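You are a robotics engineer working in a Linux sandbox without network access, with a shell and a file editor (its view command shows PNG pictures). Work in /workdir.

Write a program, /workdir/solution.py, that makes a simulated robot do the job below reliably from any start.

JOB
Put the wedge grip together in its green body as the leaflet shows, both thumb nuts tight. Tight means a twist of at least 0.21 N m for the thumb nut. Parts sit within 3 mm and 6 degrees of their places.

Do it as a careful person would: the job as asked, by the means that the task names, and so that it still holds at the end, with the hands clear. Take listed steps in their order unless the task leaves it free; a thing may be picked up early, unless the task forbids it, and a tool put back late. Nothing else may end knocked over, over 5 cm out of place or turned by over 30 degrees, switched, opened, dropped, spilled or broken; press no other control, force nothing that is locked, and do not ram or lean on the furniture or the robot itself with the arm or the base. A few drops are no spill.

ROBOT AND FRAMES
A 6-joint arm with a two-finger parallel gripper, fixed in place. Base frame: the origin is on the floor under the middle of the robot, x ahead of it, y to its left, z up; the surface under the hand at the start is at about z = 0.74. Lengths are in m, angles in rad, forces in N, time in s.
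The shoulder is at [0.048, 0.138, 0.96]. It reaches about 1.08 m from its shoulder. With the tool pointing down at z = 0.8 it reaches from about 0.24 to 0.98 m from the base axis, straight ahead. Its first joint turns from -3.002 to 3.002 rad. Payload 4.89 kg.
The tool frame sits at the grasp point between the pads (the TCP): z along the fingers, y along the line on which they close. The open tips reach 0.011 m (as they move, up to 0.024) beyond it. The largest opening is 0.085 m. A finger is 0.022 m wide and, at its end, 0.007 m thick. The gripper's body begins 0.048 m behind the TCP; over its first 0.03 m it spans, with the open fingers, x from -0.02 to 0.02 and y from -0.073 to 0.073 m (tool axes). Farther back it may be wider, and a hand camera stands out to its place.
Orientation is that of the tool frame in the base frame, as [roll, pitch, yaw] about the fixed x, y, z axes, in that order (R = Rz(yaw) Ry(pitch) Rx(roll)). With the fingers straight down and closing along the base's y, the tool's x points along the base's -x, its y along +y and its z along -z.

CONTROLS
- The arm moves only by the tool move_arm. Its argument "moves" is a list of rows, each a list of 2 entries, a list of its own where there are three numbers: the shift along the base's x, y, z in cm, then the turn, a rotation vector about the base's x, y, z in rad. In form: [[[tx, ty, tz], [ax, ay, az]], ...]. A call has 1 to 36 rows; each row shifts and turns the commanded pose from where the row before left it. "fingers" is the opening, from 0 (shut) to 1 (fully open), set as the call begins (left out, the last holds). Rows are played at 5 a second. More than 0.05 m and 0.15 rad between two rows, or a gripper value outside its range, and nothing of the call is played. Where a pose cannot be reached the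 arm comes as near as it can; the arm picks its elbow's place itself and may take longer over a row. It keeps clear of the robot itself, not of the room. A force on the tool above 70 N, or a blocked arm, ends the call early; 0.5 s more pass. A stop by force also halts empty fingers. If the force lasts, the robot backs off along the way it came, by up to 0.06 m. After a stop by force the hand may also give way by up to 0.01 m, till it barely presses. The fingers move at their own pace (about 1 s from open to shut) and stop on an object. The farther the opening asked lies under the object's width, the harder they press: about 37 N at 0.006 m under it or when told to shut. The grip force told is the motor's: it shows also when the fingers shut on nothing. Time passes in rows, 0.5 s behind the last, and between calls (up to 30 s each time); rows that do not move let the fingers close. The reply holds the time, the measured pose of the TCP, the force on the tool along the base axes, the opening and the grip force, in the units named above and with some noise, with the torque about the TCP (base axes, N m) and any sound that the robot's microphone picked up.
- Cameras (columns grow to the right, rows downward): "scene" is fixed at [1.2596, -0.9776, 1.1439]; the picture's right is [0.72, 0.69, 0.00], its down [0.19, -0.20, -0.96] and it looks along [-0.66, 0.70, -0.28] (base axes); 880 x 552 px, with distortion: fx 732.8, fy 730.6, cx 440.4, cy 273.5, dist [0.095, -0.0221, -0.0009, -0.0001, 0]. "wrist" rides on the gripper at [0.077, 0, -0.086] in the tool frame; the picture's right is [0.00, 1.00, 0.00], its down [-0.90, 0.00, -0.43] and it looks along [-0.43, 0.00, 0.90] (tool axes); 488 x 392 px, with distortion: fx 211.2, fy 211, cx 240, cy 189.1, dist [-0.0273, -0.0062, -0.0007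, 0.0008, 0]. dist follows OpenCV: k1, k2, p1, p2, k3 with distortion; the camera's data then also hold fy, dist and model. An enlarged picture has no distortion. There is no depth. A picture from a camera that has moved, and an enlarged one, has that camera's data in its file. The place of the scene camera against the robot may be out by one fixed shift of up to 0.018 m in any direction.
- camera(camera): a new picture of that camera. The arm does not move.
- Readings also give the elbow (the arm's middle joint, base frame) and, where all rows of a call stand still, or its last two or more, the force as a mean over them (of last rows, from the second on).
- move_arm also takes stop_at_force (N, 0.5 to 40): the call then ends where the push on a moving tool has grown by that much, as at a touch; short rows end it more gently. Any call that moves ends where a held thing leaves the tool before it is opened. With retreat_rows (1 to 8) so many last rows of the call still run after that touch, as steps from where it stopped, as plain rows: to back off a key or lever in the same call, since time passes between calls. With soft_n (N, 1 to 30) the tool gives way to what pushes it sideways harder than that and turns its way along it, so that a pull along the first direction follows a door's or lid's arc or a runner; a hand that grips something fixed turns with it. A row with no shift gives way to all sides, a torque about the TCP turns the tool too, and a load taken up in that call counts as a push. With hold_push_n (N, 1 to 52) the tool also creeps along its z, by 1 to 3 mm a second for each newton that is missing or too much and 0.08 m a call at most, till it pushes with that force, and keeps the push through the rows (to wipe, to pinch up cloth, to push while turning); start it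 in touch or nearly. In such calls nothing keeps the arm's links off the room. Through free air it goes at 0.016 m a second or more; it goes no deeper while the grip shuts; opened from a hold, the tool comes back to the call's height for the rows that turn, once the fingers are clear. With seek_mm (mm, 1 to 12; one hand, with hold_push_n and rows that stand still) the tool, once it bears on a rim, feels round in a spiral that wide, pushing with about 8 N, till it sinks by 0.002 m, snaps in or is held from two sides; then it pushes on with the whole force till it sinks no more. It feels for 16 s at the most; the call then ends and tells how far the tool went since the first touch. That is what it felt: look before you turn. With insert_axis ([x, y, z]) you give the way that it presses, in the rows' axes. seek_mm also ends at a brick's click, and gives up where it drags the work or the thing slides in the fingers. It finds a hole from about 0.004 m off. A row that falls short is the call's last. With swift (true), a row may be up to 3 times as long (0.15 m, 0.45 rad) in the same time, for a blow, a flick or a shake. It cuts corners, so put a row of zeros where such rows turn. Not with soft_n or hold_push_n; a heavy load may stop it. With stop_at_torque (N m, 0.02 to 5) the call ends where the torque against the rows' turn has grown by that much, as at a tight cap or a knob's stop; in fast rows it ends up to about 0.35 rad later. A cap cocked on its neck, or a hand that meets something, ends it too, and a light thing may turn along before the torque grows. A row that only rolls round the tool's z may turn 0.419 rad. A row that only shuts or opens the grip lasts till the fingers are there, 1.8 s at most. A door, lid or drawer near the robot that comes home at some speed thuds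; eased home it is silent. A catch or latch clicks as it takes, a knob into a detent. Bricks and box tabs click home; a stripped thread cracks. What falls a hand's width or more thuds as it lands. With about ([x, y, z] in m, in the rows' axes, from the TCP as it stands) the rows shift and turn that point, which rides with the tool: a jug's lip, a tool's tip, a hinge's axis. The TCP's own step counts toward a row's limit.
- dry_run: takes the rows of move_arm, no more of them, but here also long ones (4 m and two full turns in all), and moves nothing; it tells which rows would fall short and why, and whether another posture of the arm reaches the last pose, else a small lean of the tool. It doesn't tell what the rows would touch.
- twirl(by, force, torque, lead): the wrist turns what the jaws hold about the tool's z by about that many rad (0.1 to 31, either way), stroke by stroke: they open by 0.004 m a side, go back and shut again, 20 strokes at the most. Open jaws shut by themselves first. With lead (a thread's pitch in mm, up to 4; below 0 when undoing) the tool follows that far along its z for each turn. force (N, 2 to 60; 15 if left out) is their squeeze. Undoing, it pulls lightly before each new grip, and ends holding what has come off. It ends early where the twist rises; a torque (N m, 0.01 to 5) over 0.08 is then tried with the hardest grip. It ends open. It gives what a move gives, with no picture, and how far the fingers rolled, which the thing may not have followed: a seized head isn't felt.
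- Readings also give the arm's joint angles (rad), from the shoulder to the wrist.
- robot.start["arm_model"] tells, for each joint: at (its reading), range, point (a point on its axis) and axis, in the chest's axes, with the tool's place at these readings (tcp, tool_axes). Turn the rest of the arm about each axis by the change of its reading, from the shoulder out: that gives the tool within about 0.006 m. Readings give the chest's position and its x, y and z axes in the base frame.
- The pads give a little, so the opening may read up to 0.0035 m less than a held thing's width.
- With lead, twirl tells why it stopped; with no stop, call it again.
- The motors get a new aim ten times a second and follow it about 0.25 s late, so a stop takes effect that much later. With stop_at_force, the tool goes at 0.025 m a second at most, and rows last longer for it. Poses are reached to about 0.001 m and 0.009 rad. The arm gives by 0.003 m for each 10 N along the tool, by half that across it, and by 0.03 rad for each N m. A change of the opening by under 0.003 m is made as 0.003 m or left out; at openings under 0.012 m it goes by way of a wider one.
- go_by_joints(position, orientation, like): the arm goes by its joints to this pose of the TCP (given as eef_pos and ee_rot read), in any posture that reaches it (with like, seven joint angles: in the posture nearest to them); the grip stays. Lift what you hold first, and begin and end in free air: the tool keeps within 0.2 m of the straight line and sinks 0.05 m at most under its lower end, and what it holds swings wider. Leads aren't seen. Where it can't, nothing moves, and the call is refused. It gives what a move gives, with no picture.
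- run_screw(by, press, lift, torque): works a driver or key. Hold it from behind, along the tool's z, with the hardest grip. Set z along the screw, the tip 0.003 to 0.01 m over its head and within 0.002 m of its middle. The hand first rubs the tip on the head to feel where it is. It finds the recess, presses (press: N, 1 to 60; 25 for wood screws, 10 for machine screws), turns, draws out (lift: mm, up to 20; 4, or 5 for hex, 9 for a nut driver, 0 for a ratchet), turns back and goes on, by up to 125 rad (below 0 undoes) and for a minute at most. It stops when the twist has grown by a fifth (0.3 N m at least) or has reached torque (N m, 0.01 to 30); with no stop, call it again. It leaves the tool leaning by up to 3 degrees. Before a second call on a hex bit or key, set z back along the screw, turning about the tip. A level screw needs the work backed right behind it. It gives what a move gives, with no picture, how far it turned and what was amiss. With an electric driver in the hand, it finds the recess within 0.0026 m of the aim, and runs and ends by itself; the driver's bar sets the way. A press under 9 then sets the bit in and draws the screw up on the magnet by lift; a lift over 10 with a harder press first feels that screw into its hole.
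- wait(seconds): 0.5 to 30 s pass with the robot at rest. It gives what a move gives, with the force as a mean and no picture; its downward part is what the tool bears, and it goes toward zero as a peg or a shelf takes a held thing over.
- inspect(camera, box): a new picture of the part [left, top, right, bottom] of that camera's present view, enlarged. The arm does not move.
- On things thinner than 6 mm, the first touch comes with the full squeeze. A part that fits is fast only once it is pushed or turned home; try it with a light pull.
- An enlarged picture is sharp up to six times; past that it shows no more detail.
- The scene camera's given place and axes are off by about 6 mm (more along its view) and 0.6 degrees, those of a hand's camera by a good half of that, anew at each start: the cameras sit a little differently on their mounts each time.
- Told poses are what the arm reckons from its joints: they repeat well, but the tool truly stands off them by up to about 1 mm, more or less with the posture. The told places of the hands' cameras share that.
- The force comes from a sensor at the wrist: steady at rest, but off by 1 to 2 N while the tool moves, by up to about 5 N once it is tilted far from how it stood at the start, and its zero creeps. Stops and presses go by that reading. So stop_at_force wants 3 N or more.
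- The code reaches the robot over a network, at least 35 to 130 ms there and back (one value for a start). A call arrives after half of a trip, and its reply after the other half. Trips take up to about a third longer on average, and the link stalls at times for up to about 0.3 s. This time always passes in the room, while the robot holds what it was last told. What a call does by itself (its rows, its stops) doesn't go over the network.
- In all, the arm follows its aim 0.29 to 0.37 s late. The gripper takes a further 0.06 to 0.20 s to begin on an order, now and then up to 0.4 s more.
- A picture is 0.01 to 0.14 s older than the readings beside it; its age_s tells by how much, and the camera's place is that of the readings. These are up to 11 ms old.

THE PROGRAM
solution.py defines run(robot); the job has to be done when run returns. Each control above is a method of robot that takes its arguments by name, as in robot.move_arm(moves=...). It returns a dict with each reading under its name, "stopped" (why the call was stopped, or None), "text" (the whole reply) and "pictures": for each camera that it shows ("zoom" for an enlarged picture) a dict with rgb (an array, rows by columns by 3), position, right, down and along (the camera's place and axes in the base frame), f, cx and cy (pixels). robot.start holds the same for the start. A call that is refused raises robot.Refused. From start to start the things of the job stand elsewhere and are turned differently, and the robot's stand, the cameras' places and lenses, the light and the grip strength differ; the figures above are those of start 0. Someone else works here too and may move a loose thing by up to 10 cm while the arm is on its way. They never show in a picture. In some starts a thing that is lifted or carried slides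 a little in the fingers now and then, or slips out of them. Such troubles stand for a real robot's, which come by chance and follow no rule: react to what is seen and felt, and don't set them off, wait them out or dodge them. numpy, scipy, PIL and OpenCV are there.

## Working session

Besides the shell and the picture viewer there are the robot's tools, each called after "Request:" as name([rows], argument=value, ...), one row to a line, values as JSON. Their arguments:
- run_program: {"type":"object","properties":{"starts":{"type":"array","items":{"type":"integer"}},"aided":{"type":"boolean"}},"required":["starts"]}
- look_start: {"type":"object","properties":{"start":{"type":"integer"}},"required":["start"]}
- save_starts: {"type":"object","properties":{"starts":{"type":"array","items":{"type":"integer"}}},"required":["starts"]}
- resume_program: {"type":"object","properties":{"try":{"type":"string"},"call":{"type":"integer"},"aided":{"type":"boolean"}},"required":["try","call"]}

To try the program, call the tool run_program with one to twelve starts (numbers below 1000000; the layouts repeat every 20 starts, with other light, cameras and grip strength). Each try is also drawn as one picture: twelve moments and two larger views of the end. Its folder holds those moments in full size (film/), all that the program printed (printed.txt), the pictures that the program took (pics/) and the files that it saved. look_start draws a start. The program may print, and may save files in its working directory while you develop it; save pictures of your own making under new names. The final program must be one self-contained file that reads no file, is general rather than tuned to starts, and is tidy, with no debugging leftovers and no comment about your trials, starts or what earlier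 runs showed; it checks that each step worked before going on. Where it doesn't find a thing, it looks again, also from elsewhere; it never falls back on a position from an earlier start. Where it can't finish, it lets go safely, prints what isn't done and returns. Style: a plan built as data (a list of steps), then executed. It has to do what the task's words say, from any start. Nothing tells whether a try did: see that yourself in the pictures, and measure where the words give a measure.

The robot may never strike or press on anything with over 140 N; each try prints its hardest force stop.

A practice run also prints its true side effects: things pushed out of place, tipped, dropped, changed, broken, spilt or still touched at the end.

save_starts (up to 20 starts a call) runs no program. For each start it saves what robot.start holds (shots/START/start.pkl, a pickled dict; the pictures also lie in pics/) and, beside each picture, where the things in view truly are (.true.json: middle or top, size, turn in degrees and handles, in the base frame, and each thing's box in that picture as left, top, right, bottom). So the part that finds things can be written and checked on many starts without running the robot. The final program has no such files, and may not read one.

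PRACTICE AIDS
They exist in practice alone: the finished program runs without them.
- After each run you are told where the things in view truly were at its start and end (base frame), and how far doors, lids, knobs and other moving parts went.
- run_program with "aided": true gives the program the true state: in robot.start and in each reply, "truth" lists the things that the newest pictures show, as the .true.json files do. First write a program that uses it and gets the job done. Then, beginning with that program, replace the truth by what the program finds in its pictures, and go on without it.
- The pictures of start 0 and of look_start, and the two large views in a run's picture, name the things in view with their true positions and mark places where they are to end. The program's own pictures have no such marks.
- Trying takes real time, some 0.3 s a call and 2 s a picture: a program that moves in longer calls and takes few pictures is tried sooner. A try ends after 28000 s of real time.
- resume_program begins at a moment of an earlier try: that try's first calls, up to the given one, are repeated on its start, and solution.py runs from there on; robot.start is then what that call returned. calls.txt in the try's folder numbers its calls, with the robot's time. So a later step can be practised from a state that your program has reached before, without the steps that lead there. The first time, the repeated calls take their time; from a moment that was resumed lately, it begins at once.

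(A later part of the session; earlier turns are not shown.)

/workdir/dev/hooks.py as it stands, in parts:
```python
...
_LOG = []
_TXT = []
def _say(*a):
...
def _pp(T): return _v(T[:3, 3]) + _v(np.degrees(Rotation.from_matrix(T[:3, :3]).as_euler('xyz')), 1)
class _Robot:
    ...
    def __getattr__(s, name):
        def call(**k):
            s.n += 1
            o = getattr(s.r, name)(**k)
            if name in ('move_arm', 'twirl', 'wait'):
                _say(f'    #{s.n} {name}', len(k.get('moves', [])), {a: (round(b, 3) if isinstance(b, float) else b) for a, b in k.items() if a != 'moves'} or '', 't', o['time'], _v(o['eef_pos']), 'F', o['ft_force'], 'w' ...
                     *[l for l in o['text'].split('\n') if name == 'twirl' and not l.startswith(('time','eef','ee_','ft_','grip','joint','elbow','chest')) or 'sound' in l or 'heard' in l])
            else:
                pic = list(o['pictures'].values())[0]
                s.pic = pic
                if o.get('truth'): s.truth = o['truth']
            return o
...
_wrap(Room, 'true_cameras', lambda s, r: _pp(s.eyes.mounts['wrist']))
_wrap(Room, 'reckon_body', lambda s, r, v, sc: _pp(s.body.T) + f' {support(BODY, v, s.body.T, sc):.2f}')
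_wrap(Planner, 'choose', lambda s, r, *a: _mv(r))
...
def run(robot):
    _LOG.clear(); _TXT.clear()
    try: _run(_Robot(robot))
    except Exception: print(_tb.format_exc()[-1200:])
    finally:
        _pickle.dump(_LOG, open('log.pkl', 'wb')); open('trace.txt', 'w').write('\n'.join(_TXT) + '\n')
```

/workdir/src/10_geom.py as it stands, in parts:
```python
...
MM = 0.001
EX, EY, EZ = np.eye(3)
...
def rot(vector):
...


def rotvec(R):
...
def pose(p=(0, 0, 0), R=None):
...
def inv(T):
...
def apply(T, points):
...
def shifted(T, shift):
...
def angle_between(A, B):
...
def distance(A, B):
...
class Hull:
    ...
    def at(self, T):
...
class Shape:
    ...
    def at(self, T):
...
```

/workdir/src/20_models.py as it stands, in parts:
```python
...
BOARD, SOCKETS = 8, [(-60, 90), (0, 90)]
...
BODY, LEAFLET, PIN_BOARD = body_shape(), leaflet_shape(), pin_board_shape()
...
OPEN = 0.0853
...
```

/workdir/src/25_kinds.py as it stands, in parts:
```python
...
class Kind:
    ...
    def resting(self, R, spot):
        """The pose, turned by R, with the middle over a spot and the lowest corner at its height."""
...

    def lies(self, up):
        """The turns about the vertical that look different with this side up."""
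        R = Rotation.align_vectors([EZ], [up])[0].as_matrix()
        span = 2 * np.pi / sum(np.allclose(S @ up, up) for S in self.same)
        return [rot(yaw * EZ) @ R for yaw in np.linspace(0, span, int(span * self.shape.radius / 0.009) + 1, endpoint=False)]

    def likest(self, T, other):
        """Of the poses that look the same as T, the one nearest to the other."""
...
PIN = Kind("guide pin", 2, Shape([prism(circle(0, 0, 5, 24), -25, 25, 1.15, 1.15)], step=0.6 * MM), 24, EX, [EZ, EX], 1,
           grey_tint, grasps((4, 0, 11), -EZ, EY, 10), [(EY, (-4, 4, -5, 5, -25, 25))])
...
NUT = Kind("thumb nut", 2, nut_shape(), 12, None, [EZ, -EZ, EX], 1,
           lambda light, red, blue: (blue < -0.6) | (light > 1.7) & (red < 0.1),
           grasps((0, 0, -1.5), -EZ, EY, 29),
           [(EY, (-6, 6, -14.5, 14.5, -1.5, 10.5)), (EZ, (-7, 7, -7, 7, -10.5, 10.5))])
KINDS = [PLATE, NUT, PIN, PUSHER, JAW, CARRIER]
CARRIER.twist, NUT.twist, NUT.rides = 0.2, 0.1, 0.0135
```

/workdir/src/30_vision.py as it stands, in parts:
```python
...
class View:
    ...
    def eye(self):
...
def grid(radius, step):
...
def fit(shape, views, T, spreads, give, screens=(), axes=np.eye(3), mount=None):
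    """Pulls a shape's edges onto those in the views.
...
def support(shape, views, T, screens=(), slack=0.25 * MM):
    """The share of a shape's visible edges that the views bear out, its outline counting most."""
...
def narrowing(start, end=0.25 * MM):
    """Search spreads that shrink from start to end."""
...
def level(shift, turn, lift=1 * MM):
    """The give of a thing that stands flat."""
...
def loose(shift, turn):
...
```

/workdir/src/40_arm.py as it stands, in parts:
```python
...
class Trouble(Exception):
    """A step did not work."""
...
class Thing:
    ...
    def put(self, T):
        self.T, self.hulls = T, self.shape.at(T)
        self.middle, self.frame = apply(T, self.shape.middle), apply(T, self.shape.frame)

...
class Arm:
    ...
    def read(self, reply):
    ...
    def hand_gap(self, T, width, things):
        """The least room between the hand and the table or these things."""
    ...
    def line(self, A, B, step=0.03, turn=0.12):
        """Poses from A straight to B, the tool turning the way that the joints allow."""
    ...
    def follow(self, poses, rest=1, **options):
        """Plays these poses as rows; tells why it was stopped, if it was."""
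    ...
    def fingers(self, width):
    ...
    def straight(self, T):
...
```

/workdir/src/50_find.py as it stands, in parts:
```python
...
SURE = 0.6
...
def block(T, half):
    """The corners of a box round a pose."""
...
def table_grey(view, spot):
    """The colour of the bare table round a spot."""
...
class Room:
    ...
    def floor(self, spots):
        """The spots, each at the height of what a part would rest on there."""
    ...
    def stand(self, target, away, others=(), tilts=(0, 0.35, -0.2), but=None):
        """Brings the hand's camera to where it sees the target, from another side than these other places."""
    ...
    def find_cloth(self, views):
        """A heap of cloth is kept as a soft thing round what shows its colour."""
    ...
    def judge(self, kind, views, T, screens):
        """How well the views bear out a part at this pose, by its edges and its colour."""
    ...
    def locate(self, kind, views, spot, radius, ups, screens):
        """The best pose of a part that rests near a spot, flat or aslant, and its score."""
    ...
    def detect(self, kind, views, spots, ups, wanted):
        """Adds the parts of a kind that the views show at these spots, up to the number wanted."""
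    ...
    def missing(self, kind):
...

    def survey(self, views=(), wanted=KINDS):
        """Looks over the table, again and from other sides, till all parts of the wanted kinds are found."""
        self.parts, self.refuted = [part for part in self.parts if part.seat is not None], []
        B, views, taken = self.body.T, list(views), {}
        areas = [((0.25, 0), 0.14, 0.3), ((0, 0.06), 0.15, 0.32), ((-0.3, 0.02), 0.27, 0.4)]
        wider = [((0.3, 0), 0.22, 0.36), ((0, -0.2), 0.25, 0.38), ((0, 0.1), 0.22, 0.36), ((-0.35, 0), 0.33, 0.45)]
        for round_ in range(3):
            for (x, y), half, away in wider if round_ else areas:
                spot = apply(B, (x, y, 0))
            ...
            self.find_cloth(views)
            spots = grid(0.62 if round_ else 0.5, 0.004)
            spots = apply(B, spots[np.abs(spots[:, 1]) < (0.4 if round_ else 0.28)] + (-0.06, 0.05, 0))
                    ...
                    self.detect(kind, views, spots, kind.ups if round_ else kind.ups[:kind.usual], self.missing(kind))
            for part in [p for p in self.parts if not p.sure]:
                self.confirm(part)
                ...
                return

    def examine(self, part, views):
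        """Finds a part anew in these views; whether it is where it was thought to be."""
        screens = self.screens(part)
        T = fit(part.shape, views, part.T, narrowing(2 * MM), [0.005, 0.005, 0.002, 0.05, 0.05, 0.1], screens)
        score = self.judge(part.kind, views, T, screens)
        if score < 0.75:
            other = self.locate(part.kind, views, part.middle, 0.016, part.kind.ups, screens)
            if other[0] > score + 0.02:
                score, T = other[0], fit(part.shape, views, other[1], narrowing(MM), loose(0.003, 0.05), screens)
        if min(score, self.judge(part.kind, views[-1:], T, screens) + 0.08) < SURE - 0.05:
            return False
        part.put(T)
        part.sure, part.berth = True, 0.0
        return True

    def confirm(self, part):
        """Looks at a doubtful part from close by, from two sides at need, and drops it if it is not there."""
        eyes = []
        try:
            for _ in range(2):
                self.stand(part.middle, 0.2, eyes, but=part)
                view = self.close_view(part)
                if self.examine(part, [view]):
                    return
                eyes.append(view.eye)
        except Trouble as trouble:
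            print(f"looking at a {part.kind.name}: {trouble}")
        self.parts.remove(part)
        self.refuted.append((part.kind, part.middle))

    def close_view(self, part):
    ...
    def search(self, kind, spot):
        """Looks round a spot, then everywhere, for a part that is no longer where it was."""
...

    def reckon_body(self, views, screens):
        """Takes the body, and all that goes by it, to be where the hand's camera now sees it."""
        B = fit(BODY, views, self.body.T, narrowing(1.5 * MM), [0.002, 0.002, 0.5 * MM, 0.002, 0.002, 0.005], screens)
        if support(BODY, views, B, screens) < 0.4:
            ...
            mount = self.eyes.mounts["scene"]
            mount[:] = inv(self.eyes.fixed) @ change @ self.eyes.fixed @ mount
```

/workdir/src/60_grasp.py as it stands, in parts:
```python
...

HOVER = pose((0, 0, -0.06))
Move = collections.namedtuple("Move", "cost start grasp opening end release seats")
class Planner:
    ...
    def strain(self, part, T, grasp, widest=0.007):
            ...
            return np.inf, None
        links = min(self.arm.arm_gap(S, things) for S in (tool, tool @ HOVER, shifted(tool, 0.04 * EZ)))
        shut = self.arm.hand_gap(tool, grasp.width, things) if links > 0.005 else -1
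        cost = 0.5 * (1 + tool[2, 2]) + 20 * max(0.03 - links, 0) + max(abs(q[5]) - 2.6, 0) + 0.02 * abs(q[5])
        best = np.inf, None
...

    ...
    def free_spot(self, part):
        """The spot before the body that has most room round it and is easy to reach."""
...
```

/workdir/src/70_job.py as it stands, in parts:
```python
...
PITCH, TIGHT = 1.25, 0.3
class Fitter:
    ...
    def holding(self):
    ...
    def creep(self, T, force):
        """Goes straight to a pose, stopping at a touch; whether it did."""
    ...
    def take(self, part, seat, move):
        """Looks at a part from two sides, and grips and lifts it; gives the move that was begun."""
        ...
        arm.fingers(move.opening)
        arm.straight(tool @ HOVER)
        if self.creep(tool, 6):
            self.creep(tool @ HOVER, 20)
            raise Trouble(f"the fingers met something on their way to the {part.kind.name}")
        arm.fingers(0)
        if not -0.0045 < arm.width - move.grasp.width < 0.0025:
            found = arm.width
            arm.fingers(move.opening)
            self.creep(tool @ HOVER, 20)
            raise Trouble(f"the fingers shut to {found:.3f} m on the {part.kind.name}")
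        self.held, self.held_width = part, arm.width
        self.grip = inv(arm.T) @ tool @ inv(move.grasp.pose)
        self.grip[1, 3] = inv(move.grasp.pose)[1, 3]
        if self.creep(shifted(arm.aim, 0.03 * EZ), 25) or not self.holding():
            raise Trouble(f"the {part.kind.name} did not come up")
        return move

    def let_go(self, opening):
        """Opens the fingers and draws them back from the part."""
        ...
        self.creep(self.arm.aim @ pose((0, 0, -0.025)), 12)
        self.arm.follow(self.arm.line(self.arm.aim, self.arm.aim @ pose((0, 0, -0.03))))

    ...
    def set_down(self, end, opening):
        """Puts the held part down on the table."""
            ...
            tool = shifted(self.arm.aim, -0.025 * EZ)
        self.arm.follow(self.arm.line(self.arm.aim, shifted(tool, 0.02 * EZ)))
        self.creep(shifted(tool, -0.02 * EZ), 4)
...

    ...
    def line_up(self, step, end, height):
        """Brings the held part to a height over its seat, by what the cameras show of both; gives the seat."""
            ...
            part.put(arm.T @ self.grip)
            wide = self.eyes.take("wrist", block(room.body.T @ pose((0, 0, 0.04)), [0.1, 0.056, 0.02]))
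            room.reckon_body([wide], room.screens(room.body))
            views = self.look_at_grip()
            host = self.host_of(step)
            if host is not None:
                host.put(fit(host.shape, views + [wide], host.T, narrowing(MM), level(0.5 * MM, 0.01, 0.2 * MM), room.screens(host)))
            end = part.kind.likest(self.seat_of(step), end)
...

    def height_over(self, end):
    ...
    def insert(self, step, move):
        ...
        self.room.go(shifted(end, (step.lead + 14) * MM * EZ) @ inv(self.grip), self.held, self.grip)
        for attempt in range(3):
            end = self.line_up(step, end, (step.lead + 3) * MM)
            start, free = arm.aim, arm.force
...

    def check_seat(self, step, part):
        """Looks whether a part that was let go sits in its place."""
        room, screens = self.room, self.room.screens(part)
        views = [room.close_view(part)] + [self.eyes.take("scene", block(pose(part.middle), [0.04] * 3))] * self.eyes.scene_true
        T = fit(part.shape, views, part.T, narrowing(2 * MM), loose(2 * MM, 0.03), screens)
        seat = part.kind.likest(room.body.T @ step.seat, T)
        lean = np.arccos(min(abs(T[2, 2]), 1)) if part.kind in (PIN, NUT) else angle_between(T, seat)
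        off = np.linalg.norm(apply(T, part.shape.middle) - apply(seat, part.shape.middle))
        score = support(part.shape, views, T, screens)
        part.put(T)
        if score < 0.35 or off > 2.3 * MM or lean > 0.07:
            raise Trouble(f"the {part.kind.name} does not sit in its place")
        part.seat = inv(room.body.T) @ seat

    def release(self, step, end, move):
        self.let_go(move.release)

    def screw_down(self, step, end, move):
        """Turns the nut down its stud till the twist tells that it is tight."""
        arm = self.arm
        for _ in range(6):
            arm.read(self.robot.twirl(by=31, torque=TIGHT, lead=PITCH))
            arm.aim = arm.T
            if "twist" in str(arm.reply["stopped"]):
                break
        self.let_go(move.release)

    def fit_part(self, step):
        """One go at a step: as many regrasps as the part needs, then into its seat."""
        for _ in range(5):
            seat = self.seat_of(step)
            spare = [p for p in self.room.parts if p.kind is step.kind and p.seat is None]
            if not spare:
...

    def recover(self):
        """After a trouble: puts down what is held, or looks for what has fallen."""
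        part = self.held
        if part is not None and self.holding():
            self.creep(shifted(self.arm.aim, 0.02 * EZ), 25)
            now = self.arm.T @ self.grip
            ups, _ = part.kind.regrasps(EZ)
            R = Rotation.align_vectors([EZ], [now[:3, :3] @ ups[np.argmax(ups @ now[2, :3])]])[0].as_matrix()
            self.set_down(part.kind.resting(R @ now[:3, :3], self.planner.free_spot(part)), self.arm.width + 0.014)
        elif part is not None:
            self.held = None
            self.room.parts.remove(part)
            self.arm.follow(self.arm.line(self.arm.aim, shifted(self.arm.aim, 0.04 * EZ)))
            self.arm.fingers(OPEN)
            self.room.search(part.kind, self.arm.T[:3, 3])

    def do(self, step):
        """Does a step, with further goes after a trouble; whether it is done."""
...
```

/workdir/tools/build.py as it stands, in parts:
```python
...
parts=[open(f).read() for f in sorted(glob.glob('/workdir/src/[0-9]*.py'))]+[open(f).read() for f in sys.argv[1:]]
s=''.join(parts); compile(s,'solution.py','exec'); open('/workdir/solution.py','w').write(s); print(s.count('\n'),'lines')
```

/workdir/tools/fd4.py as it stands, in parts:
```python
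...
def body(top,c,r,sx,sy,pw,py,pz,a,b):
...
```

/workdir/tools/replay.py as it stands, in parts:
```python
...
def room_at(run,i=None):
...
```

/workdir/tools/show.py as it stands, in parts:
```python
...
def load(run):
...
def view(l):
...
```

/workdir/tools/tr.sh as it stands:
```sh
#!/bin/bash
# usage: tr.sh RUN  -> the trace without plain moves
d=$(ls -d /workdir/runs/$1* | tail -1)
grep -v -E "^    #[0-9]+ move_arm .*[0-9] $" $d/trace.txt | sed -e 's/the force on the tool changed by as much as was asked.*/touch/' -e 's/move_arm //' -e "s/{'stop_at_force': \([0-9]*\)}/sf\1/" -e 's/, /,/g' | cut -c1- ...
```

View /tmp/v.png

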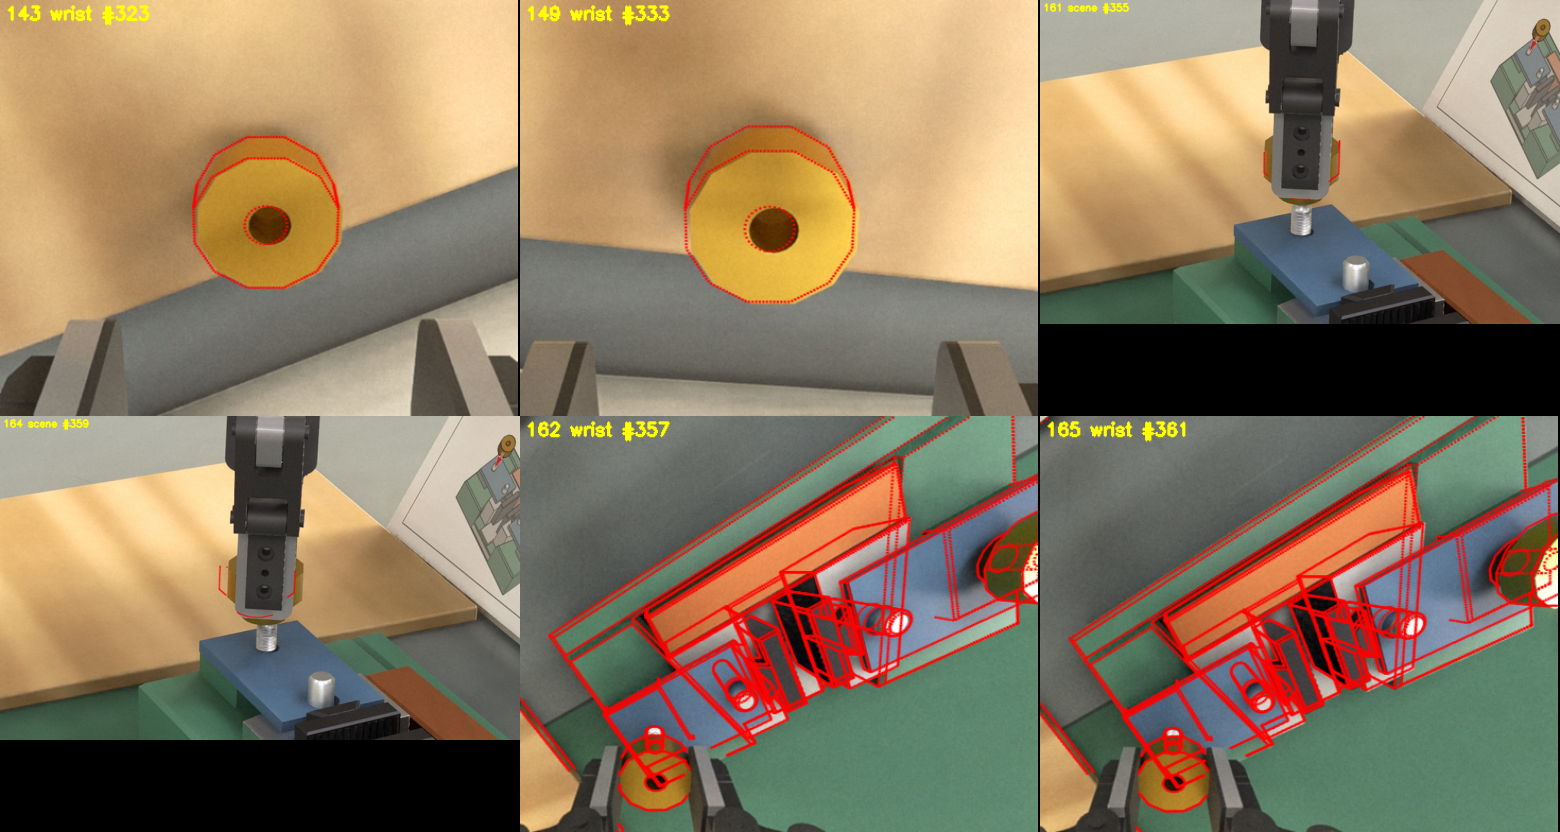

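```bash
cd /workdir; python - <<'EOF'
exec(open('/workdir/tools/show.py').read().split("if __name__")[0])
L=load('011')
for i in (34,90,136,158,164,167):
    B=L[i]['room']['body'][:3,:3]; m=L[i]['mount'][:3,:3]; print(i,np.abs(B@B.T-np.eye(3)).max(),np.abs(m@m.T-np.eye(3)).max())
EOF
ls -la --time-style=full-iso runs/011_start7 | head -8; du -sh runs/011_start7; df -h /workdir | tail -1
```

```text
34 4.9960036108132044e-15 3.219646771412954e-15
90 2.7517792489106796e-09 2.4651933827612993e-09
136 0.0001624768891471673 0.00014552861336558642
158 0.0014613441643779312 0.0013086279255705158
164 0.013075472248234687 0.011713519090088997
167 0.03871571451728073 0.0347076126860425
total 22328
drwxr-xr-x  4 agent agent     4096 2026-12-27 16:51:49.949294329 +0000 .
drwxr-xr-x 22 agent agent     4096 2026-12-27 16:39:11.461266607 +0000 ..
-rw-r--r--  1 agent agent     7880 1970-01-01 00:00:00.000000000 +0000 calls.txt
drwxr-xr-x  2 agent agent     4096 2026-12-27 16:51:49.801294324 +0000 film
-rw-r--r--  1 agent agent  1575804 1970-01-01 00:00:00.000000000 +0000 film.png
-rw-r--r--  1 agent agent 21110057 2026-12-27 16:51:26.033293455 +0000 log.pkl
drwxr-xr-x  2 agent agent    12288 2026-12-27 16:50:17.752023717 +0000 pics
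92M	runs/011_start7
/dev/vda        252G  2.1G   80G   3% /
```

```bash
cd /workdir; cat > tools/ed.py <<'EOF'
def sub(f,a,b):
    f='/workdir/'+f; s=open(f).read(); assert s.count(a)==1,(f,s.count(a),a); open(f,'w').write(s.replace(a,b))
def cut(f,a,b,new):
    f='/workdir/'+f; s=open(f).read(); assert s.count(a)==1,(f,s.count(a),a); i=s.index(a); j=s.index(b,i+1) if b else len(s); open(f,'w').write(s[:i]+new+s[j:])
EOF
python - <<'EOF'
exec(open('/workdir/tools/ed.py').read())
sub('src/40_arm.py','''        self.T, self.hulls = T, self.shape.at(T)
''','''        self.T, self.hulls = pose(T[:3, 3], rot(rotvec(T[:3, :3]))), self.shape.at(T)
''')
cut('src/50_find.py','    def examine(self','    def confirm(','''    def examine(self, part, views):
        """Finds a part anew, above all by the last of these views; whether it is about where it was thought to be."""
        screens, last = self.screens(part), views[-1:]

        def refined(T, views):
            T = fit(part.shape, views, T, narrowing(2 * MM), [0.005, 0.005, 0.002, 0.05, 0.05, 0.1], screens)
            T = fit(part.shape, last, self.settled(part.kind, T), narrowing(MM), level(0.002, 0.02, 0.1 * MM), screens)
            return self.judge(part.kind, last, T, screens), T

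        score, T = refined(part.T, views)
        if score < 0.7:
            other = refined(self.locate(part.kind, last, part.middle, 0.016, part.kind.ups, screens)[1], last)
            if other[0] > score + 0.05:
                score, T = other
        if score < SURE - 0.05:
            return False
        part.put(T)
        part.sure, part.berth = True, 0.0
        return True

    def settled(self, kind, T):
        """The pose laid flat on what is under it, if it is all but that."""
        flat, middle = kind.levelled(T[:3, :3]), apply(T, kind.shape.middle)
        S = kind.resting(flat, self.floor(middle[None])[0])
        rise = np.abs(apply(S, kind.shape.corners)[:, 2] - apply(T, kind.shape.corners)[:, 2])
        return S if angle_between(S, T) < 0.035 and rise.max() < 2 * MM else T

''')
sub('src/25_kinds.py','''    def lies(self, up):''','''    def levelled(self, R):
        """The nearest turn to R with which the part rests on a face."""
        up = max((R @ S @ up for S in self.same for up in self.ups), key=lambda up: up[2])
        return Rotation.align_vectors([EZ], [up])[0].as_matrix() @ R

    def lies(self, up):''')
sub('src/25_kinds.py','0.2, 0.1, 0.0135','0.2, 0.1, 0.009')
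sub('src/60_grasp.py','''        shut = self.arm.hand_gap(tool, grasp.width, things) if links > 0.005 else -1
''','''        shut = min(self.arm.hand_gap(S, grasp.width, things) for S in (tool, shifted(tool, LIFT * EZ))) if links > 0.005 else -1
''')
sub('src/60_grasp.py','shifted(tool, 0.04 * EZ)))','shifted(tool, LIFT * EZ)))')
sub('src/60_grasp.py','HOVER = pose((0, 0, -0.06))','HOVER, LIFT = pose((0, 0, -0.06)), 0.04')
f='src/70_job.py'
cut(f,'        arm.straight(tool @ HOVER)\n','    def let_go(','''        arm.straight(tool @ HOVER)
        if self.creep(tool, 6) and distance(arm.T, tool) > 2.5 * MM:
            self.creep(tool @ HOVER, 20)
            raise Trouble(f"the fingers met something on their way to the {part.kind.name}")
        arm.fingers(0)
        self.held, self.held_width = part, arm.width
        self.grip = inv(arm.T) @ part.kind.likest(part.T, move.start)
        self.grip[1, 3] = inv(move.grasp.pose)[1, 3]
        if not -0.0045 < arm.width - move.grasp.width < 0.0025:
            self.let_go(move.opening)
            raise Trouble(f"the fingers shut to {self.held_width:.3f} m on the {part.kind.name}")
        if self.creep(shifted(arm.aim, LIFT * EZ), 18) and self.holding():
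            self.let_go(move.opening)
            raise Trouble(f"the {part.kind.name} does not come up")
        return move

''')
sub(f,'''        self.arm.follow(self.arm.line(self.arm.aim, self.arm.aim @ pose((0, 0, -0.03))))''','''        self.arm.straight(self.arm.aim @ pose((0, 0, -0.03)))''')
sub(f,'''        self.arm.follow(self.arm.line(self.arm.aim, shifted(tool, 0.02 * EZ)))''','''        self.arm.straight(shifted(tool, 0.02 * EZ))''')
cut(f,'        for attempt in range(3):\n            end = self.line_up','    def check_seat(','''        for attempt in range(4):
            end = self.line_up(step, end, (step.lead + 3) * MM)
            start = arm.aim
            for force in (8, 14):
                self.creep(shifted(arm.aim, -(self.height_over(end) + 2 * MM) * EZ), force)
                if force > 8 and attempt and self.holding() and not self.home(step, end):
                    arm.follow([], rest=4, hold_push_n=10, seek_mm=3)
                    arm.aim = arm.T
                if not self.holding():
                    raise Trouble(f"the {step.kind.name} has left the fingers")
                if self.home(step, end):
                    return end
            self.creep(shifted(arm.aim, (start[2, 3] - arm.aim[2, 3]) * EZ), 25)
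        raise Trouble(f"the {step.kind.name} does not go into its seat")

    def home(self, step, end):
        return self.height_over(end) < 1.3 * MM + step.kind.rides

''')
cut(f,'    def check_seat(','    def release(','''    def check_seat(self, step, part):
        """Looks whether a part that was let go sits in its place; if it seems not to, also from other sides."""
        room, eyes, thought = self.room, [], part.T
        for look in range(3):
            if look:
                room.stand(part.middle, 0.2, eyes, but=part)
                room.reckon_body(room.screens(room.body))
            views, screens = [room.close_view(part)], room.screens(part)
            eyes.append(views[0].eye)
            if self.eyes.scene_true:
                views.append(self.eyes.take("scene", block(pose(part.middle), [0.04] * 3)))
            T = fit(part.shape, views, thought, narrowing(2 * MM), loose(2 * MM, 0.03), screens)
            seat = part.kind.likest(room.body.T @ step.seat, T)
            lean = np.arccos(min(abs(T[2, 2]), 1)) if part.kind in (PIN, NUT) else angle_between(T, seat)
            off = np.linalg.norm(apply(T, part.shape.middle) - apply(seat, part.shape.middle))
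            part.put(T)
            if support(part.shape, views, T, screens, 0.4 * MM) > 0.45 and off < 2.5 * MM and lean < 0.08:
                part.seat = inv(room.body.T) @ seat
                return
        raise Trouble(f"the {part.kind.name} does not sit in its place")

''')
sub(f,'''            wide = self.eyes.take("wrist", block(room.body.T @ pose((0, 0, 0.04)), [0.1, 0.056, 0.02]))
            room.reckon_body([wide], room.screens(room.body))
''','''            wide = room.reckon_body(room.screens(room.body))
''')
sub(f,"fit(host.shape, views + [wide],","fit(host.shape, views + wide,")
sub('src/50_find.py','''    def reckon_body(self, views, screens):
        """Takes the body, and all that goes by it, to be where the hand's camera now sees it."""
''','''    def reckon_body(self, screens):
        """Takes the body, and all that goes by it, to be where the hand's camera now sees it; gives the view."""
        views = [self.eyes.take("wrist", block(self.body.T @ pose((0, 0, 0.04)), [0.1, 0.056, 0.02]))]
''')
sub('src/50_find.py','''            mount[:] = inv(self.eyes.fixed) @ change @ self.eyes.fixed @ mount
''','''            mount[:] = inv(self.eyes.fixed) @ change @ self.eyes.fixed @ mount
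        return views
''')
cut(f,'        for _ in range(6):\n            arm.read','    def fit_part(','''        for _ in range(6):
            arm.read(self.robot.twirl(by=31, torque=TIGHT, lead=PITCH))
            arm.aim = arm.T
            if arm.reply["stopped"]:
                break
        stopped = arm.reply["stopped"]
        self.grip = inv(arm.T) @ end
        self.let_go(max(move.release, arm.width))
        if "twist" not in str(stopped):
            raise Trouble(f"the thumb nut did not come tight ({stopped})")

''')
cut(f,'    def recover(','    def do(','''    def recover(self):
        """After a trouble: puts down what is held, or looks for what has fallen."""
        arm, part = self.arm, self.held
        arm.follow([], rest=3)
        if self.holding():
            self.creep(shifted(arm.aim, 0.02 * EZ), 18)
            flat = part.kind.levelled((arm.T @ self.grip)[:3, :3])
            self.set_down(part.kind.resting(flat, self.planner.free_spot(part)), arm.width + 0.014)
        else:
            self.held = None
            self.room.parts.remove(part)
            self.creep(shifted(arm.aim, LIFT * EZ), 10)
            arm.fingers(OPEN)
            self.room.search(part.kind, arm.T[:3, 3])

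''')
sub('dev/hooks.py',"lambda s, r, v, sc: _pp(s.body.T) + f' {support(BODY, v, s.body.T, sc):.2f}')","lambda s, v, sc: _pp(s.body.T) + f' {support(BODY, v, s.body.T, sc):.2f}')")
sub('dev/hooks.py',"if name == 'twirl' and not l.startswith(('time','eef','ee_','ft_','grip','joint','elbow','chest')) or","if (name == 'twirl' or 'seek_mm' in k) and not l.startswith(('time','eef','ee_','ft_','grip','joint','elbow','chest','mean','wrist','stopped')) or")
sub('dev/hooks.py',"""    _LOG.clear(); _TXT.clear()
""","""    _LOG.clear(); _TXT.clear()
    global print
    _print = __import__('builtins').print
    def print(*a): _say('PRINT', *a); _print(*a)
""")
EOF
python tools/build.py dev/hooks.py
```

```text
1790 lines
```

Request:
run_program(starts=[0,1,2,3], aided=true)

```text
start 0: the program ran to its end; ended at 414 s after 206 calls; force stops 0; side effects: none; picture: runs/012_start0/film.png
truly, at the start (base frame, m): pusher block middle [0.538, -0.658, 0.757], turned 17.0 degrees; jaw carrier middle [0.588, -0.563, 0.765], turned -89.0 degrees; toothed jaw middle [0.765, -0.528, 0.759], turned 28.0 degrees; jaw carrier middle [0.49, -0.193, 0.757], turned -106.0 degrees; toothed jaw middle [0.411, -0.489, 0.759], turned 159.0 degrees; guide pin middle [0.5, -0.055, 0.773], turned 90.0 degrees; keeper plate middle [0.672, -0.045, 0.76], turned -90.0 degrees; guide pin middle [0.5, 0.005, 0.773], turned 90.0 degrees; keeper plate middle [0.598, -0.045, 0.76], turned 90.0 degrees; thumb nut middle [0.66, 0.065, 0.758], turned 90.0 degrees; thumb nut middle [0.596, 0.082, 0.758], turned 50.0 degrees; blue t-shirt middle [0.539, 0.233, 0.79], its own corners (two of the hem, then the upper outer ends) [[0.497, 0.137, 0.746], [0.515, 0.168, 0.745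], [0.579, 0.137, 0.774], [0.565, 0.138, 0.748]], the middle of its top edge [0.56, 0.289, 0.825], 12% lying open; laundry tub middle [0.545, 0.238, 0.78], turned 90.0 degrees; pin board middle [0.59, 0.005, 0.754], turned 90.0 degrees
truly, at the end (base frame, m): pusher block middle [0.569, -0.25, 0.773], turned -90.0 degrees; jaw carrier middle [0.61, -0.285, 0.773], turned -90.0 degrees; toothed jaw middle [0.765, -0.528, 0.759], turned 28.0 degrees; jaw carrier middle [0.61, -0.216, 0.773], turned 90.0 degrees; toothed jaw middle [0.61, -0.236, 0.779], turned 90.0 degrees; guide pin middle [0.5, -0.055, 0.773], turned 90.0 degrees; keeper plate middle [0.672, -0.045, 0.76], turned -90.0 degrees; guide pin middle [0.5, 0.005, 0.773], turned 90.0 degrees; keeper plate middle [0.598, -0.045, 0.76], turned 90.0 degrees; thumb nut middle [0.66, 0.065, 0.758], turned 90.0 degrees; thumb nut middle [0.596, 0.082, 0.758], turned 50.0 degrees; grip body middle [0.599, -0.25, 0.774], turned 90.0 degrees; wedge grip leaflet middle [0.343, -0.208, 0.873], turned 90.0 degrees; pin board middle [0.59, 0.005, 0.754], turned 90.0 degrees; jaw board middle [0.599, -0.505, 0.744], turned 91.0 degrees
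pusher block: the fingers shut to 0.000 m on the pusher block
pusher block: the pusher block was not where it had been seen
pusher block: there is no clear way for the arm
pusher block: there is no clear way for the arm
left toothed jaw: there is no room to take the toothed jaw
left toothed jaw: there is no room to take the toothed jaw
left toothed jaw: there is no room to take the toothed jaw
left toothed jaw: there is no room to take the toothed jaw
left toothed jaw: there is no room to take the toothed jaw
left toothed jaw: there is no room to take the toothed jaw
left toothed jaw: there is no room to take the toothed jaw
left toothed jaw: there is no room to take the toothed jaw
not done: left toothed jaw, right guide pin, left guide pin, right keeper plate, left keeper plate, right thumb nut, left thumb nut

start 1: the program did not end by itself; ended at 35 s after 35 calls; force stops 0; side effects: none; picture: runs/012_start1/film.png
truly, at the start (base frame, m): pusher block middle [0.774, -0.042, 0.757], turned -31.0 degrees; jaw carrier middle [0.887, 0.086, 0.765], turned -38.0 degrees; toothed jaw middle [0.868, 0.017, 0.767], turned -162.0 degrees; jaw carrier middle [0.9, 0.237, 0.765], turned -8.0 degrees; toothed jaw middle [0.823, 0.053, 0.767], turned -99.0 degrees; guide pin middle [0.463, 0.385, 0.773], turned 135.0 degrees; keeper plate middle [0.578, 0.514, 0.76], turned -45.0 degrees; guide pin middle [0.421, 0.428, 0.773], turned 135.0 degrees; keeper plate middle [0.525, 0.462, 0.76], turned 135.0 degrees; thumb nut middle [0.512, 0.567, 0.758], turned 161.0 degrees; thumb nut middle [0.428, 0.52, 0.758], turned 135.0 degrees; blue t-shirt middle [0.286, 0.617, 0.79], its own corners (two of the hem, then the upper outer ends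) [[0.325, 0.519, 0.746], [0.316, 0.553, 0.745], [0.383, 0.577, 0.774], [0.372, 0.569, 0.748]], the middle of its top edge [0.262, 0.671, 0.825], 12% lying open; laundry tub middle [0.288, 0.624, 0.78], turned 135.0 degrees; pin board middle [0.484, 0.492, 0.754], turned 135.0 degrees; wedge grip leaflet middle [0.47, 0.138, 0.873], turned 136.0 degrees
truly, at the end (base frame, m): pusher block middle [0.774, -0.042, 0.757], turned -31.0 degrees; jaw carrier middle [0.887, 0.086, 0.765], turned -38.0 degrees; toothed jaw middle [0.868, 0.017, 0.767], turned -162.0 degrees; jaw carrier middle [0.9, 0.237, 0.765], turned -8.0 degrees; toothed jaw middle [0.823, 0.053, 0.767], turned -99.0 degrees; guide pin middle [0.463, 0.385, 0.773], turned 135.0 degrees; keeper plate middle [0.578, 0.514, 0.76], turned -45.0 degrees; guide pin middle [0.421, 0.428, 0.773], turned 135.0 degrees; keeper plate middle [0.525, 0.462, 0.76], turned 135.0 degrees; thumb nut middle [0.512, 0.567, 0.758], turned 161.0 degrees; thumb nut middle [0.428, 0.52, 0.758], turned 135.0 degrees; jaw board middle [0.849, 0.131, 0.744], turned 142.0 degrees; grip body middle [0.671, 0.318, 0.774], turned 135.0 degrees; wedge grip leaflet middle [0.47, 0.138, 0.873], turned 136.0 degrees; yellow duster middle [1.083, -0.026, 0.756], its own corners [[1.066, -0.006, 0.74], [0.994, -0.026, 0.757], [1.085, -0.111, 0.711], [1.152, 0.015, 0.741]], 24% lying open

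start 2: the program ran to its end; ended at 373 s after 199 calls; force stops 0; side effects: none; picture: runs/012_start2/film.png
truly, at the start (base frame, m): pusher block middle [0.517, -0.286, 0.75], turned -176.0 degrees; jaw carrier middle [0.578, -0.463, 0.765], turned -90.0 degrees; toothed jaw middle [0.402, -0.391, 0.759], turned 98.0 degrees; jaw carrier middle [0.675, -0.388, 0.765], turned -74.0 degrees; toothed jaw middle [0.612, -0.576, 0.759], turned 103.0 degrees; guide pin middle [0.5, 0.045, 0.773], turned 90.0 degrees; keeper plate middle [0.672, 0.055, 0.76], turned -90.0 degrees; guide pin middle [0.5, 0.105, 0.773], turned 90.0 degrees; keeper plate middle [0.598, 0.055, 0.76], turned 90.0 degrees; thumb nut middle [0.645, 0.177, 0.758], turned -102.0 degrees; thumb nut middle [0.564, 0.181, 0.758], turned 103.0 degrees; grip body middle [0.599, -0.15, 0.774], turned 90.0 degrees; pin board middle [0.59, 0.105, 0.754], turned 90.0 degrees; wedge grip leaflet middle [0.331, -0.121, 0.873], turned 92.0 degrees
truly, at the end (base frame, m): pusher block middle [0.569, -0.15, 0.773], turned -90.0 degrees; jaw carrier middle [0.61, -0.185, 0.773], turned -90.0 degrees; toothed jaw middle [0.609, -0.135, 0.779], turned 90.0 degrees; jaw carrier middle [0.609, -0.115, 0.773], turned 90.0 degrees; toothed jaw middle [0.612, -0.576, 0.759], turned 103.0 degrees; guide pin middle [0.5, 0.045, 0.773], turned 90.0 degrees; keeper plate middle [0.672, 0.055, 0.76], turned -90.0 degrees; guide pin middle [0.5, 0.105, 0.773], turned 90.0 degrees; keeper plate middle [0.598, 0.055, 0.76], turned 90.0 degrees; thumb nut middle [0.645, 0.177, 0.758], turned -102.0 degrees; thumb nut middle [0.564, 0.181, 0.758], turned 103.0 degrees; jaw board middle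 [0.59, -0.405, 0.744], turned 90.0 degrees; yellow duster middle [0.647, -0.685, 0.756], its own corners [[0.65, -0.658, 0.74], [0.585, -0.622, 0.757], [0.588, -0.746, 0.711], [0.725, -0.705, 0.741]], 24% lying open; grip body middle [0.599, -0.15, 0.774], turned 90.0 degrees
left toothed jaw: there is no clear way for the arm
left toothed jaw: there is no clear way for the arm
left toothed jaw: there is no clear way for the arm
left toothed jaw: there is no clear way for the arm
left toothed jaw: there is no clear way for the arm
left toothed jaw: there is no clear way for the arm
left toothed jaw: there is no clear way for the arm
left toothed jaw: there is no clear way for the arm
not done: left toothed jaw, right guide pin, left guide pin, right keeper plate, left keeper plate, right thumb nut, left thumb nut

start 3: the program ran to its end; ended at 137 s after 77 calls; force stops 0; side effects: none; picture: runs/012_start3/film.png
truly, at the start (base frame, m): pusher block middle [0.688, 0.195, 0.765], turned 124.0 degrees; jaw carrier middle [0.786, 0.118, 0.765], turned -56.0 degrees; toothed jaw middle [0.576, 0.206, 0.759], turned -139.0 degrees; jaw carrier middle [0.942, 0.171, 0.759], turned 47.0 degrees; toothed jaw middle [0.798, 0.223, 0.767], turned -75.0 degrees; guide pin middle [0.357, 0.421, 0.773], turned 135.0 degrees; keeper plate middle [0.472, 0.55, 0.76], turned -45.0 degrees; guide pin middle [0.315, 0.463, 0.773], turned 135.0 degrees; keeper plate middle [0.419, 0.497, 0.76], turned 135.0 degrees; thumb nut middle [0.394, 0.605, 0.758], turned 116.0 degrees; thumb nut middle [0.33, 0.567, 0.758], turned 91.0 degrees; wedge grip leaflet middle [0.371, 0.171, 0.873], turned 134.0 degrees; grip body middle [0.565, 0.353, 0.774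], turned 135.0 degrees; jaw board middle [0.764, 0.172, 0.744], turned 124.0 degrees
truly, at the end (base frame, m): pusher block middle [0.544, 0.332, 0.773], turned 135.0 degrees; jaw carrier middle [0.786, 0.118, 0.765], turned -56.0 degrees; toothed jaw middle [0.576, 0.206, 0.759], turned -139.0 degrees; jaw carrier middle [0.942, 0.171, 0.759], turned 47.0 degrees; toothed jaw middle [0.798, 0.223, 0.767], turned -75.0 degrees; guide pin middle [0.357, 0.421, 0.773], turned 135.0 degrees; keeper plate middle [0.472, 0.55, 0.76], turned -45.0 degrees; guide pin middle [0.315, 0.463, 0.773], turned 135.0 degrees; keeper plate middle [0.419, 0.497, 0.76], turned 135.0 degrees; thumb nut middle [0.394, 0.605, 0.758], turned 116.0 degrees; thumb nut middle [0.33, 0.567, 0.758], turned 91.0 degrees; yellow duster middle [0.977, 0.009, 0.756], its own corners [[0.96, 0.029, 0.74], [0.888, 0.009, 0.757], [0.979, -0.076, 0.711], [1.046, 0.05, 0.741]], 24% lying open; jaw board middle [0.764, 0.172, 0.744], turned 124.0 degrees; grip body middle [0.565, 0.353, 0.774], turned 135.0 degrees
right jaw carrier: there is no clear way for the arm
right jaw carrier: there is no clear way for the arm
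right jaw carrier: there is no clear way for the arm
right jaw carrier: there is no clear way for the arm
right jaw carrier: there is no clear way for the arm
right jaw carrier: there is no clear way for the arm
right jaw carrier: there is no clear way for the arm
right jaw carrier: there is no clear way for the arm
not done: right jaw carrier, left jaw carrier, right toothed jaw, left toothed jaw, right guide pin, left guide pin, right keeper plate, left keeper plate, right thumb nut, left thumb nut
```

```bash
cd /workdir; ls runs/012_start1; cat runs/012_start1/printed.txt; tail -2 runs/012_start1/calls.txt; ls -la --time-style=full-iso runs/012_start*/film | grep "\. *$\| \.$"; for s in 0 2 3; do echo == $s; tools/tr.sh 012_start$s 220 | grep "survey\|search\|TROUBLE\|confirm" | uniq | head -14; done
```

```text
calls.txt
film
film.png
pics
printed.txt
solution.py
34 34.1 s inspect
35 34.6 s camera
drwxr-xr-x 2 agent agent   4096 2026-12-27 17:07:34.581328855 +0000 .
drwxr-xr-x 4 agent agent   4096 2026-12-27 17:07:34.641328857 +0000 ..
drwxr-xr-x 2 agent agent   4096 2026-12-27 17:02:21.513317412 +0000 .
drwxr-xr-x 4 agent agent   4096 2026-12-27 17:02:21.753317421 +0000 ..
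drwxr-xr-x 2 agent agent   4096 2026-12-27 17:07:03.241327709 +0000 .
drwxr-xr-x 4 agent agent   4096 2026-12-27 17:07:03.345327713 +0000 ..
drwxr-xr-x 2 agent agent   4096 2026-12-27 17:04:40.497322492 +0000 .
drwxr-xr-x 4 agent agent   4096 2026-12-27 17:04:40.529322493 +0000 ..
== 0
  confirm [0.1s #37] guide pin True
  survey [129.0s #37] pics 26 body [599.5,-249.7,740.0][0.0,-0.1,89.8] leaf [339.3,-206.1,740.0][-0.0,-0.1,91.5] boards [-1,1] clutter ['tub','washing'] scene True
  take TROUBLE the fingers shut to 0.000 m on the pusher block
  search [5.0s #56] pics 33 body [599.5,-249.7,740.0][0.0,-0.1,89.8] leaf [339.3,-206.1,740.0][-0.0,-0.1,91.5] boards [-1,1] clutter ['tub','washing'] scene True
  take TROUBLE the pusher block was not where it had been seen
  set_down TROUBLE there is no clear way for the arm
  recover TROUBLE there is no clear way for the arm
== 2
  survey [110.9s #35] pics 25 body [599.3,-149.8,740.2][0.0,-0.0,90.2] leaf [331.3,-121.3,740.2][0.0,-0.0,92.1] boards [-1,1] clutter ['tub','washing'] scene True
  take TROUBLE there is no clear way for the arm
== 3
  survey [114.6s #35] pics 25 body [565.2,353.4,740.8][0.1,0.1,134.9] leaf [371.1,171.5,740.8][0.0,0.0,134.4] boards [-1,1] clutter ['tub','washing','cloth'] scene True
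  take TROUBLE there is no clear way for the arm
```

```bash
cd /workdir; cat > tools/t_survey.py <<'EOF'
exec(open('/workdir/tools/replay.py').read())
import resource,cProfile,pstats
def go(run):
    L,room,i=room_at(run)
    n=next(j for j,l in enumerate(L) if j>8 and l['cam']=='scene')
    views=[view(l) for l in L[:n] if l['cam']=='wrist']
    room.parts=[]; B=room.body.T; t0=time.time()
    if room.grey is None: room.grey=np.median([table_grey(v,B[:3,3]) for v in views if v.whole],0)
    room.find_cloth(views)
    T={}
    loc=room.locate; log=[]
    def loc2(kind,v,spot,*a):
        r=loc(kind,v,spot,*a); log.append((kind.name[:5],round(r[0],2))); return r
    room.locate=loc2
    room.detect_all(views,0)
    tr={(t['name'],tuple(t['centre'])):t for l in L[:n] for t in l['truth'] or []}.values()
    bad=[]
    for p in room.parts:
        e=min([np.linalg.norm(p.middle-t['centre']) for t in tr if t['name']==p.kind.name]+[1])
        if e>.005 or not p.sure: bad.append((p.kind.name,round(e*1000),p.sure))
    print(run,f'{time.time()-t0:.0f}s',resource.getrusage(0).ru_maxrss//1000,'MB found',len(room.parts),bad,' '.join(f'{a}{b}' for a,b in log))
if sys.argv[1]=='p':
    cProfile.run('go(sys.argv[2])','/tmp/p.out'); pstats.Stats('/tmp/p.out').sort_stats('cumtime').print_stats(22)
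else:
    for r in sys.argv[1:]: go(r)
EOF
python - <<'EOF'
exec(open('/workdir/tools/ed.py').read())
f='src/50_find.py'
cut(f,'            spots = grid(0.62 if round_','            for part in [p for p in self.parts if not p.sure]','''            self.detect_all(views, round_)
''')
sub(f,'''    def survey(self''','''    def detect_all(self, views, wider):
        """Adds the missing parts, looking near the body and at their usual sides up, or wider."""
        spots = grid(0.62 if wider else 0.5, 0.004)
        spots = apply(self.body.T, spots[np.abs(spots[:, 1]) < (0.4 if wider else 0.28)] + (-0.06, 0.05, 0))
        for kind in KINDS:
            if kind is PIN and 1 in self.boards and self.missing(kind):
                sockets = apply(self.boards[1].T, np.c_[SOCKETS, [0, 0]] * MM)
                self.detect(kind, views, np.vstack([s + grid(0.004, 0.002) for s in sockets]), [EZ], self.missing(kind))
            if self.missing(kind) and (wider or kind is not PIN):
                self.detect(kind, views, spots, kind.ups if wider else kind.ups[:kind.usual], self.missing(kind))

    def survey(self''')
EOF
python tools/t_survey.py p 012_start3 | cut -c1-170 | grep -v "^$" | head -32
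```

```text
012_start3 58s 1018 MB found 11 [] keepe0.89 keepe0.83 thumb0.91 thumb0.91 guide0.84 guide0.83 pushe0.85 tooth0.87 tooth0.83 jaw c0.86 jaw c0.8
Sun Dec 27 17:09:22 2026    /tmp/p.out
         10241652 function calls (10241634 primitive calls) in 58.566 seconds
   Ordered by: cumulative time
   List reduced from 406 to 22 due to restriction <22>
   ncalls  tottime  percall  cumtime  percall filename:lineno(function)
        1    0.000    0.000   58.566   58.566 {built-in method builtins.exec}
        1    0.005    0.005   58.566   58.566 <string>:1(<module>)
        1    0.001    0.001   58.561   58.561 /workdir/tools/t_survey.py:3(go)
        1    0.001    0.001   58.062   58.062 /workdir/src/50_find.py:297(detect_all)
        6    0.093    0.016   58.039    9.673 /workdir/src/50_find.py:257(detect)
      502    9.110    0.018   37.519    0.075 /workdir/src/30_vision.py:126(sweep)
    24004    0.542    0.000   26.295    0.001 /workdir/src/30_vision.py:102(trace)
    24004    2.692    0.000   23.190    0.001 /workdir/src/10_geom.py:185(visible)
   265775    8.541    0.000   15.364    0.000 /workdir/src/10_geom.py:99(hides)
       10    0.151    0.015   11.832    1.183 /workdir/src/50_find.py:242(likely_spots)
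    22691    1.170    0.000   11.546    0.001 /workdir/src/30_vision.py:87(response)
       11    0.000    0.000   10.554    0.959 /workdir/tools/t_survey.py:12(loc2)
       11    0.002    0.000   10.553    0.959 /workdir/src/50_find.py:224(locate)
       18    0.001    0.000   10.516    0.584 /workdir/src/50_find.py:226(best_of)
   728369    9.839    0.000    9.839    0.000 {method 'reduce' of 'numpy.ufunc' objects}
      968    7.911    0.008    7.911    0.008 {dilate}
       66    0.264    0.004    5.369    0.081 /workdir/src/30_vision.py:165(fit)
       18    0.001    0.000    4.320    0.240 /workdir/src/30_vision.py:152(best_guesses)
   270187    0.139    0.000    3.712    0.000 {method 'max' of 'numpy.ndarray' objects}
   552289    3.485    0.000    3.690    0.000 /workdir/src/10_geom.py:92(in_way)
   277624    0.132    0.000    3.372    0.000 {method 'min' of 'numpy.ndarray' objects}
```

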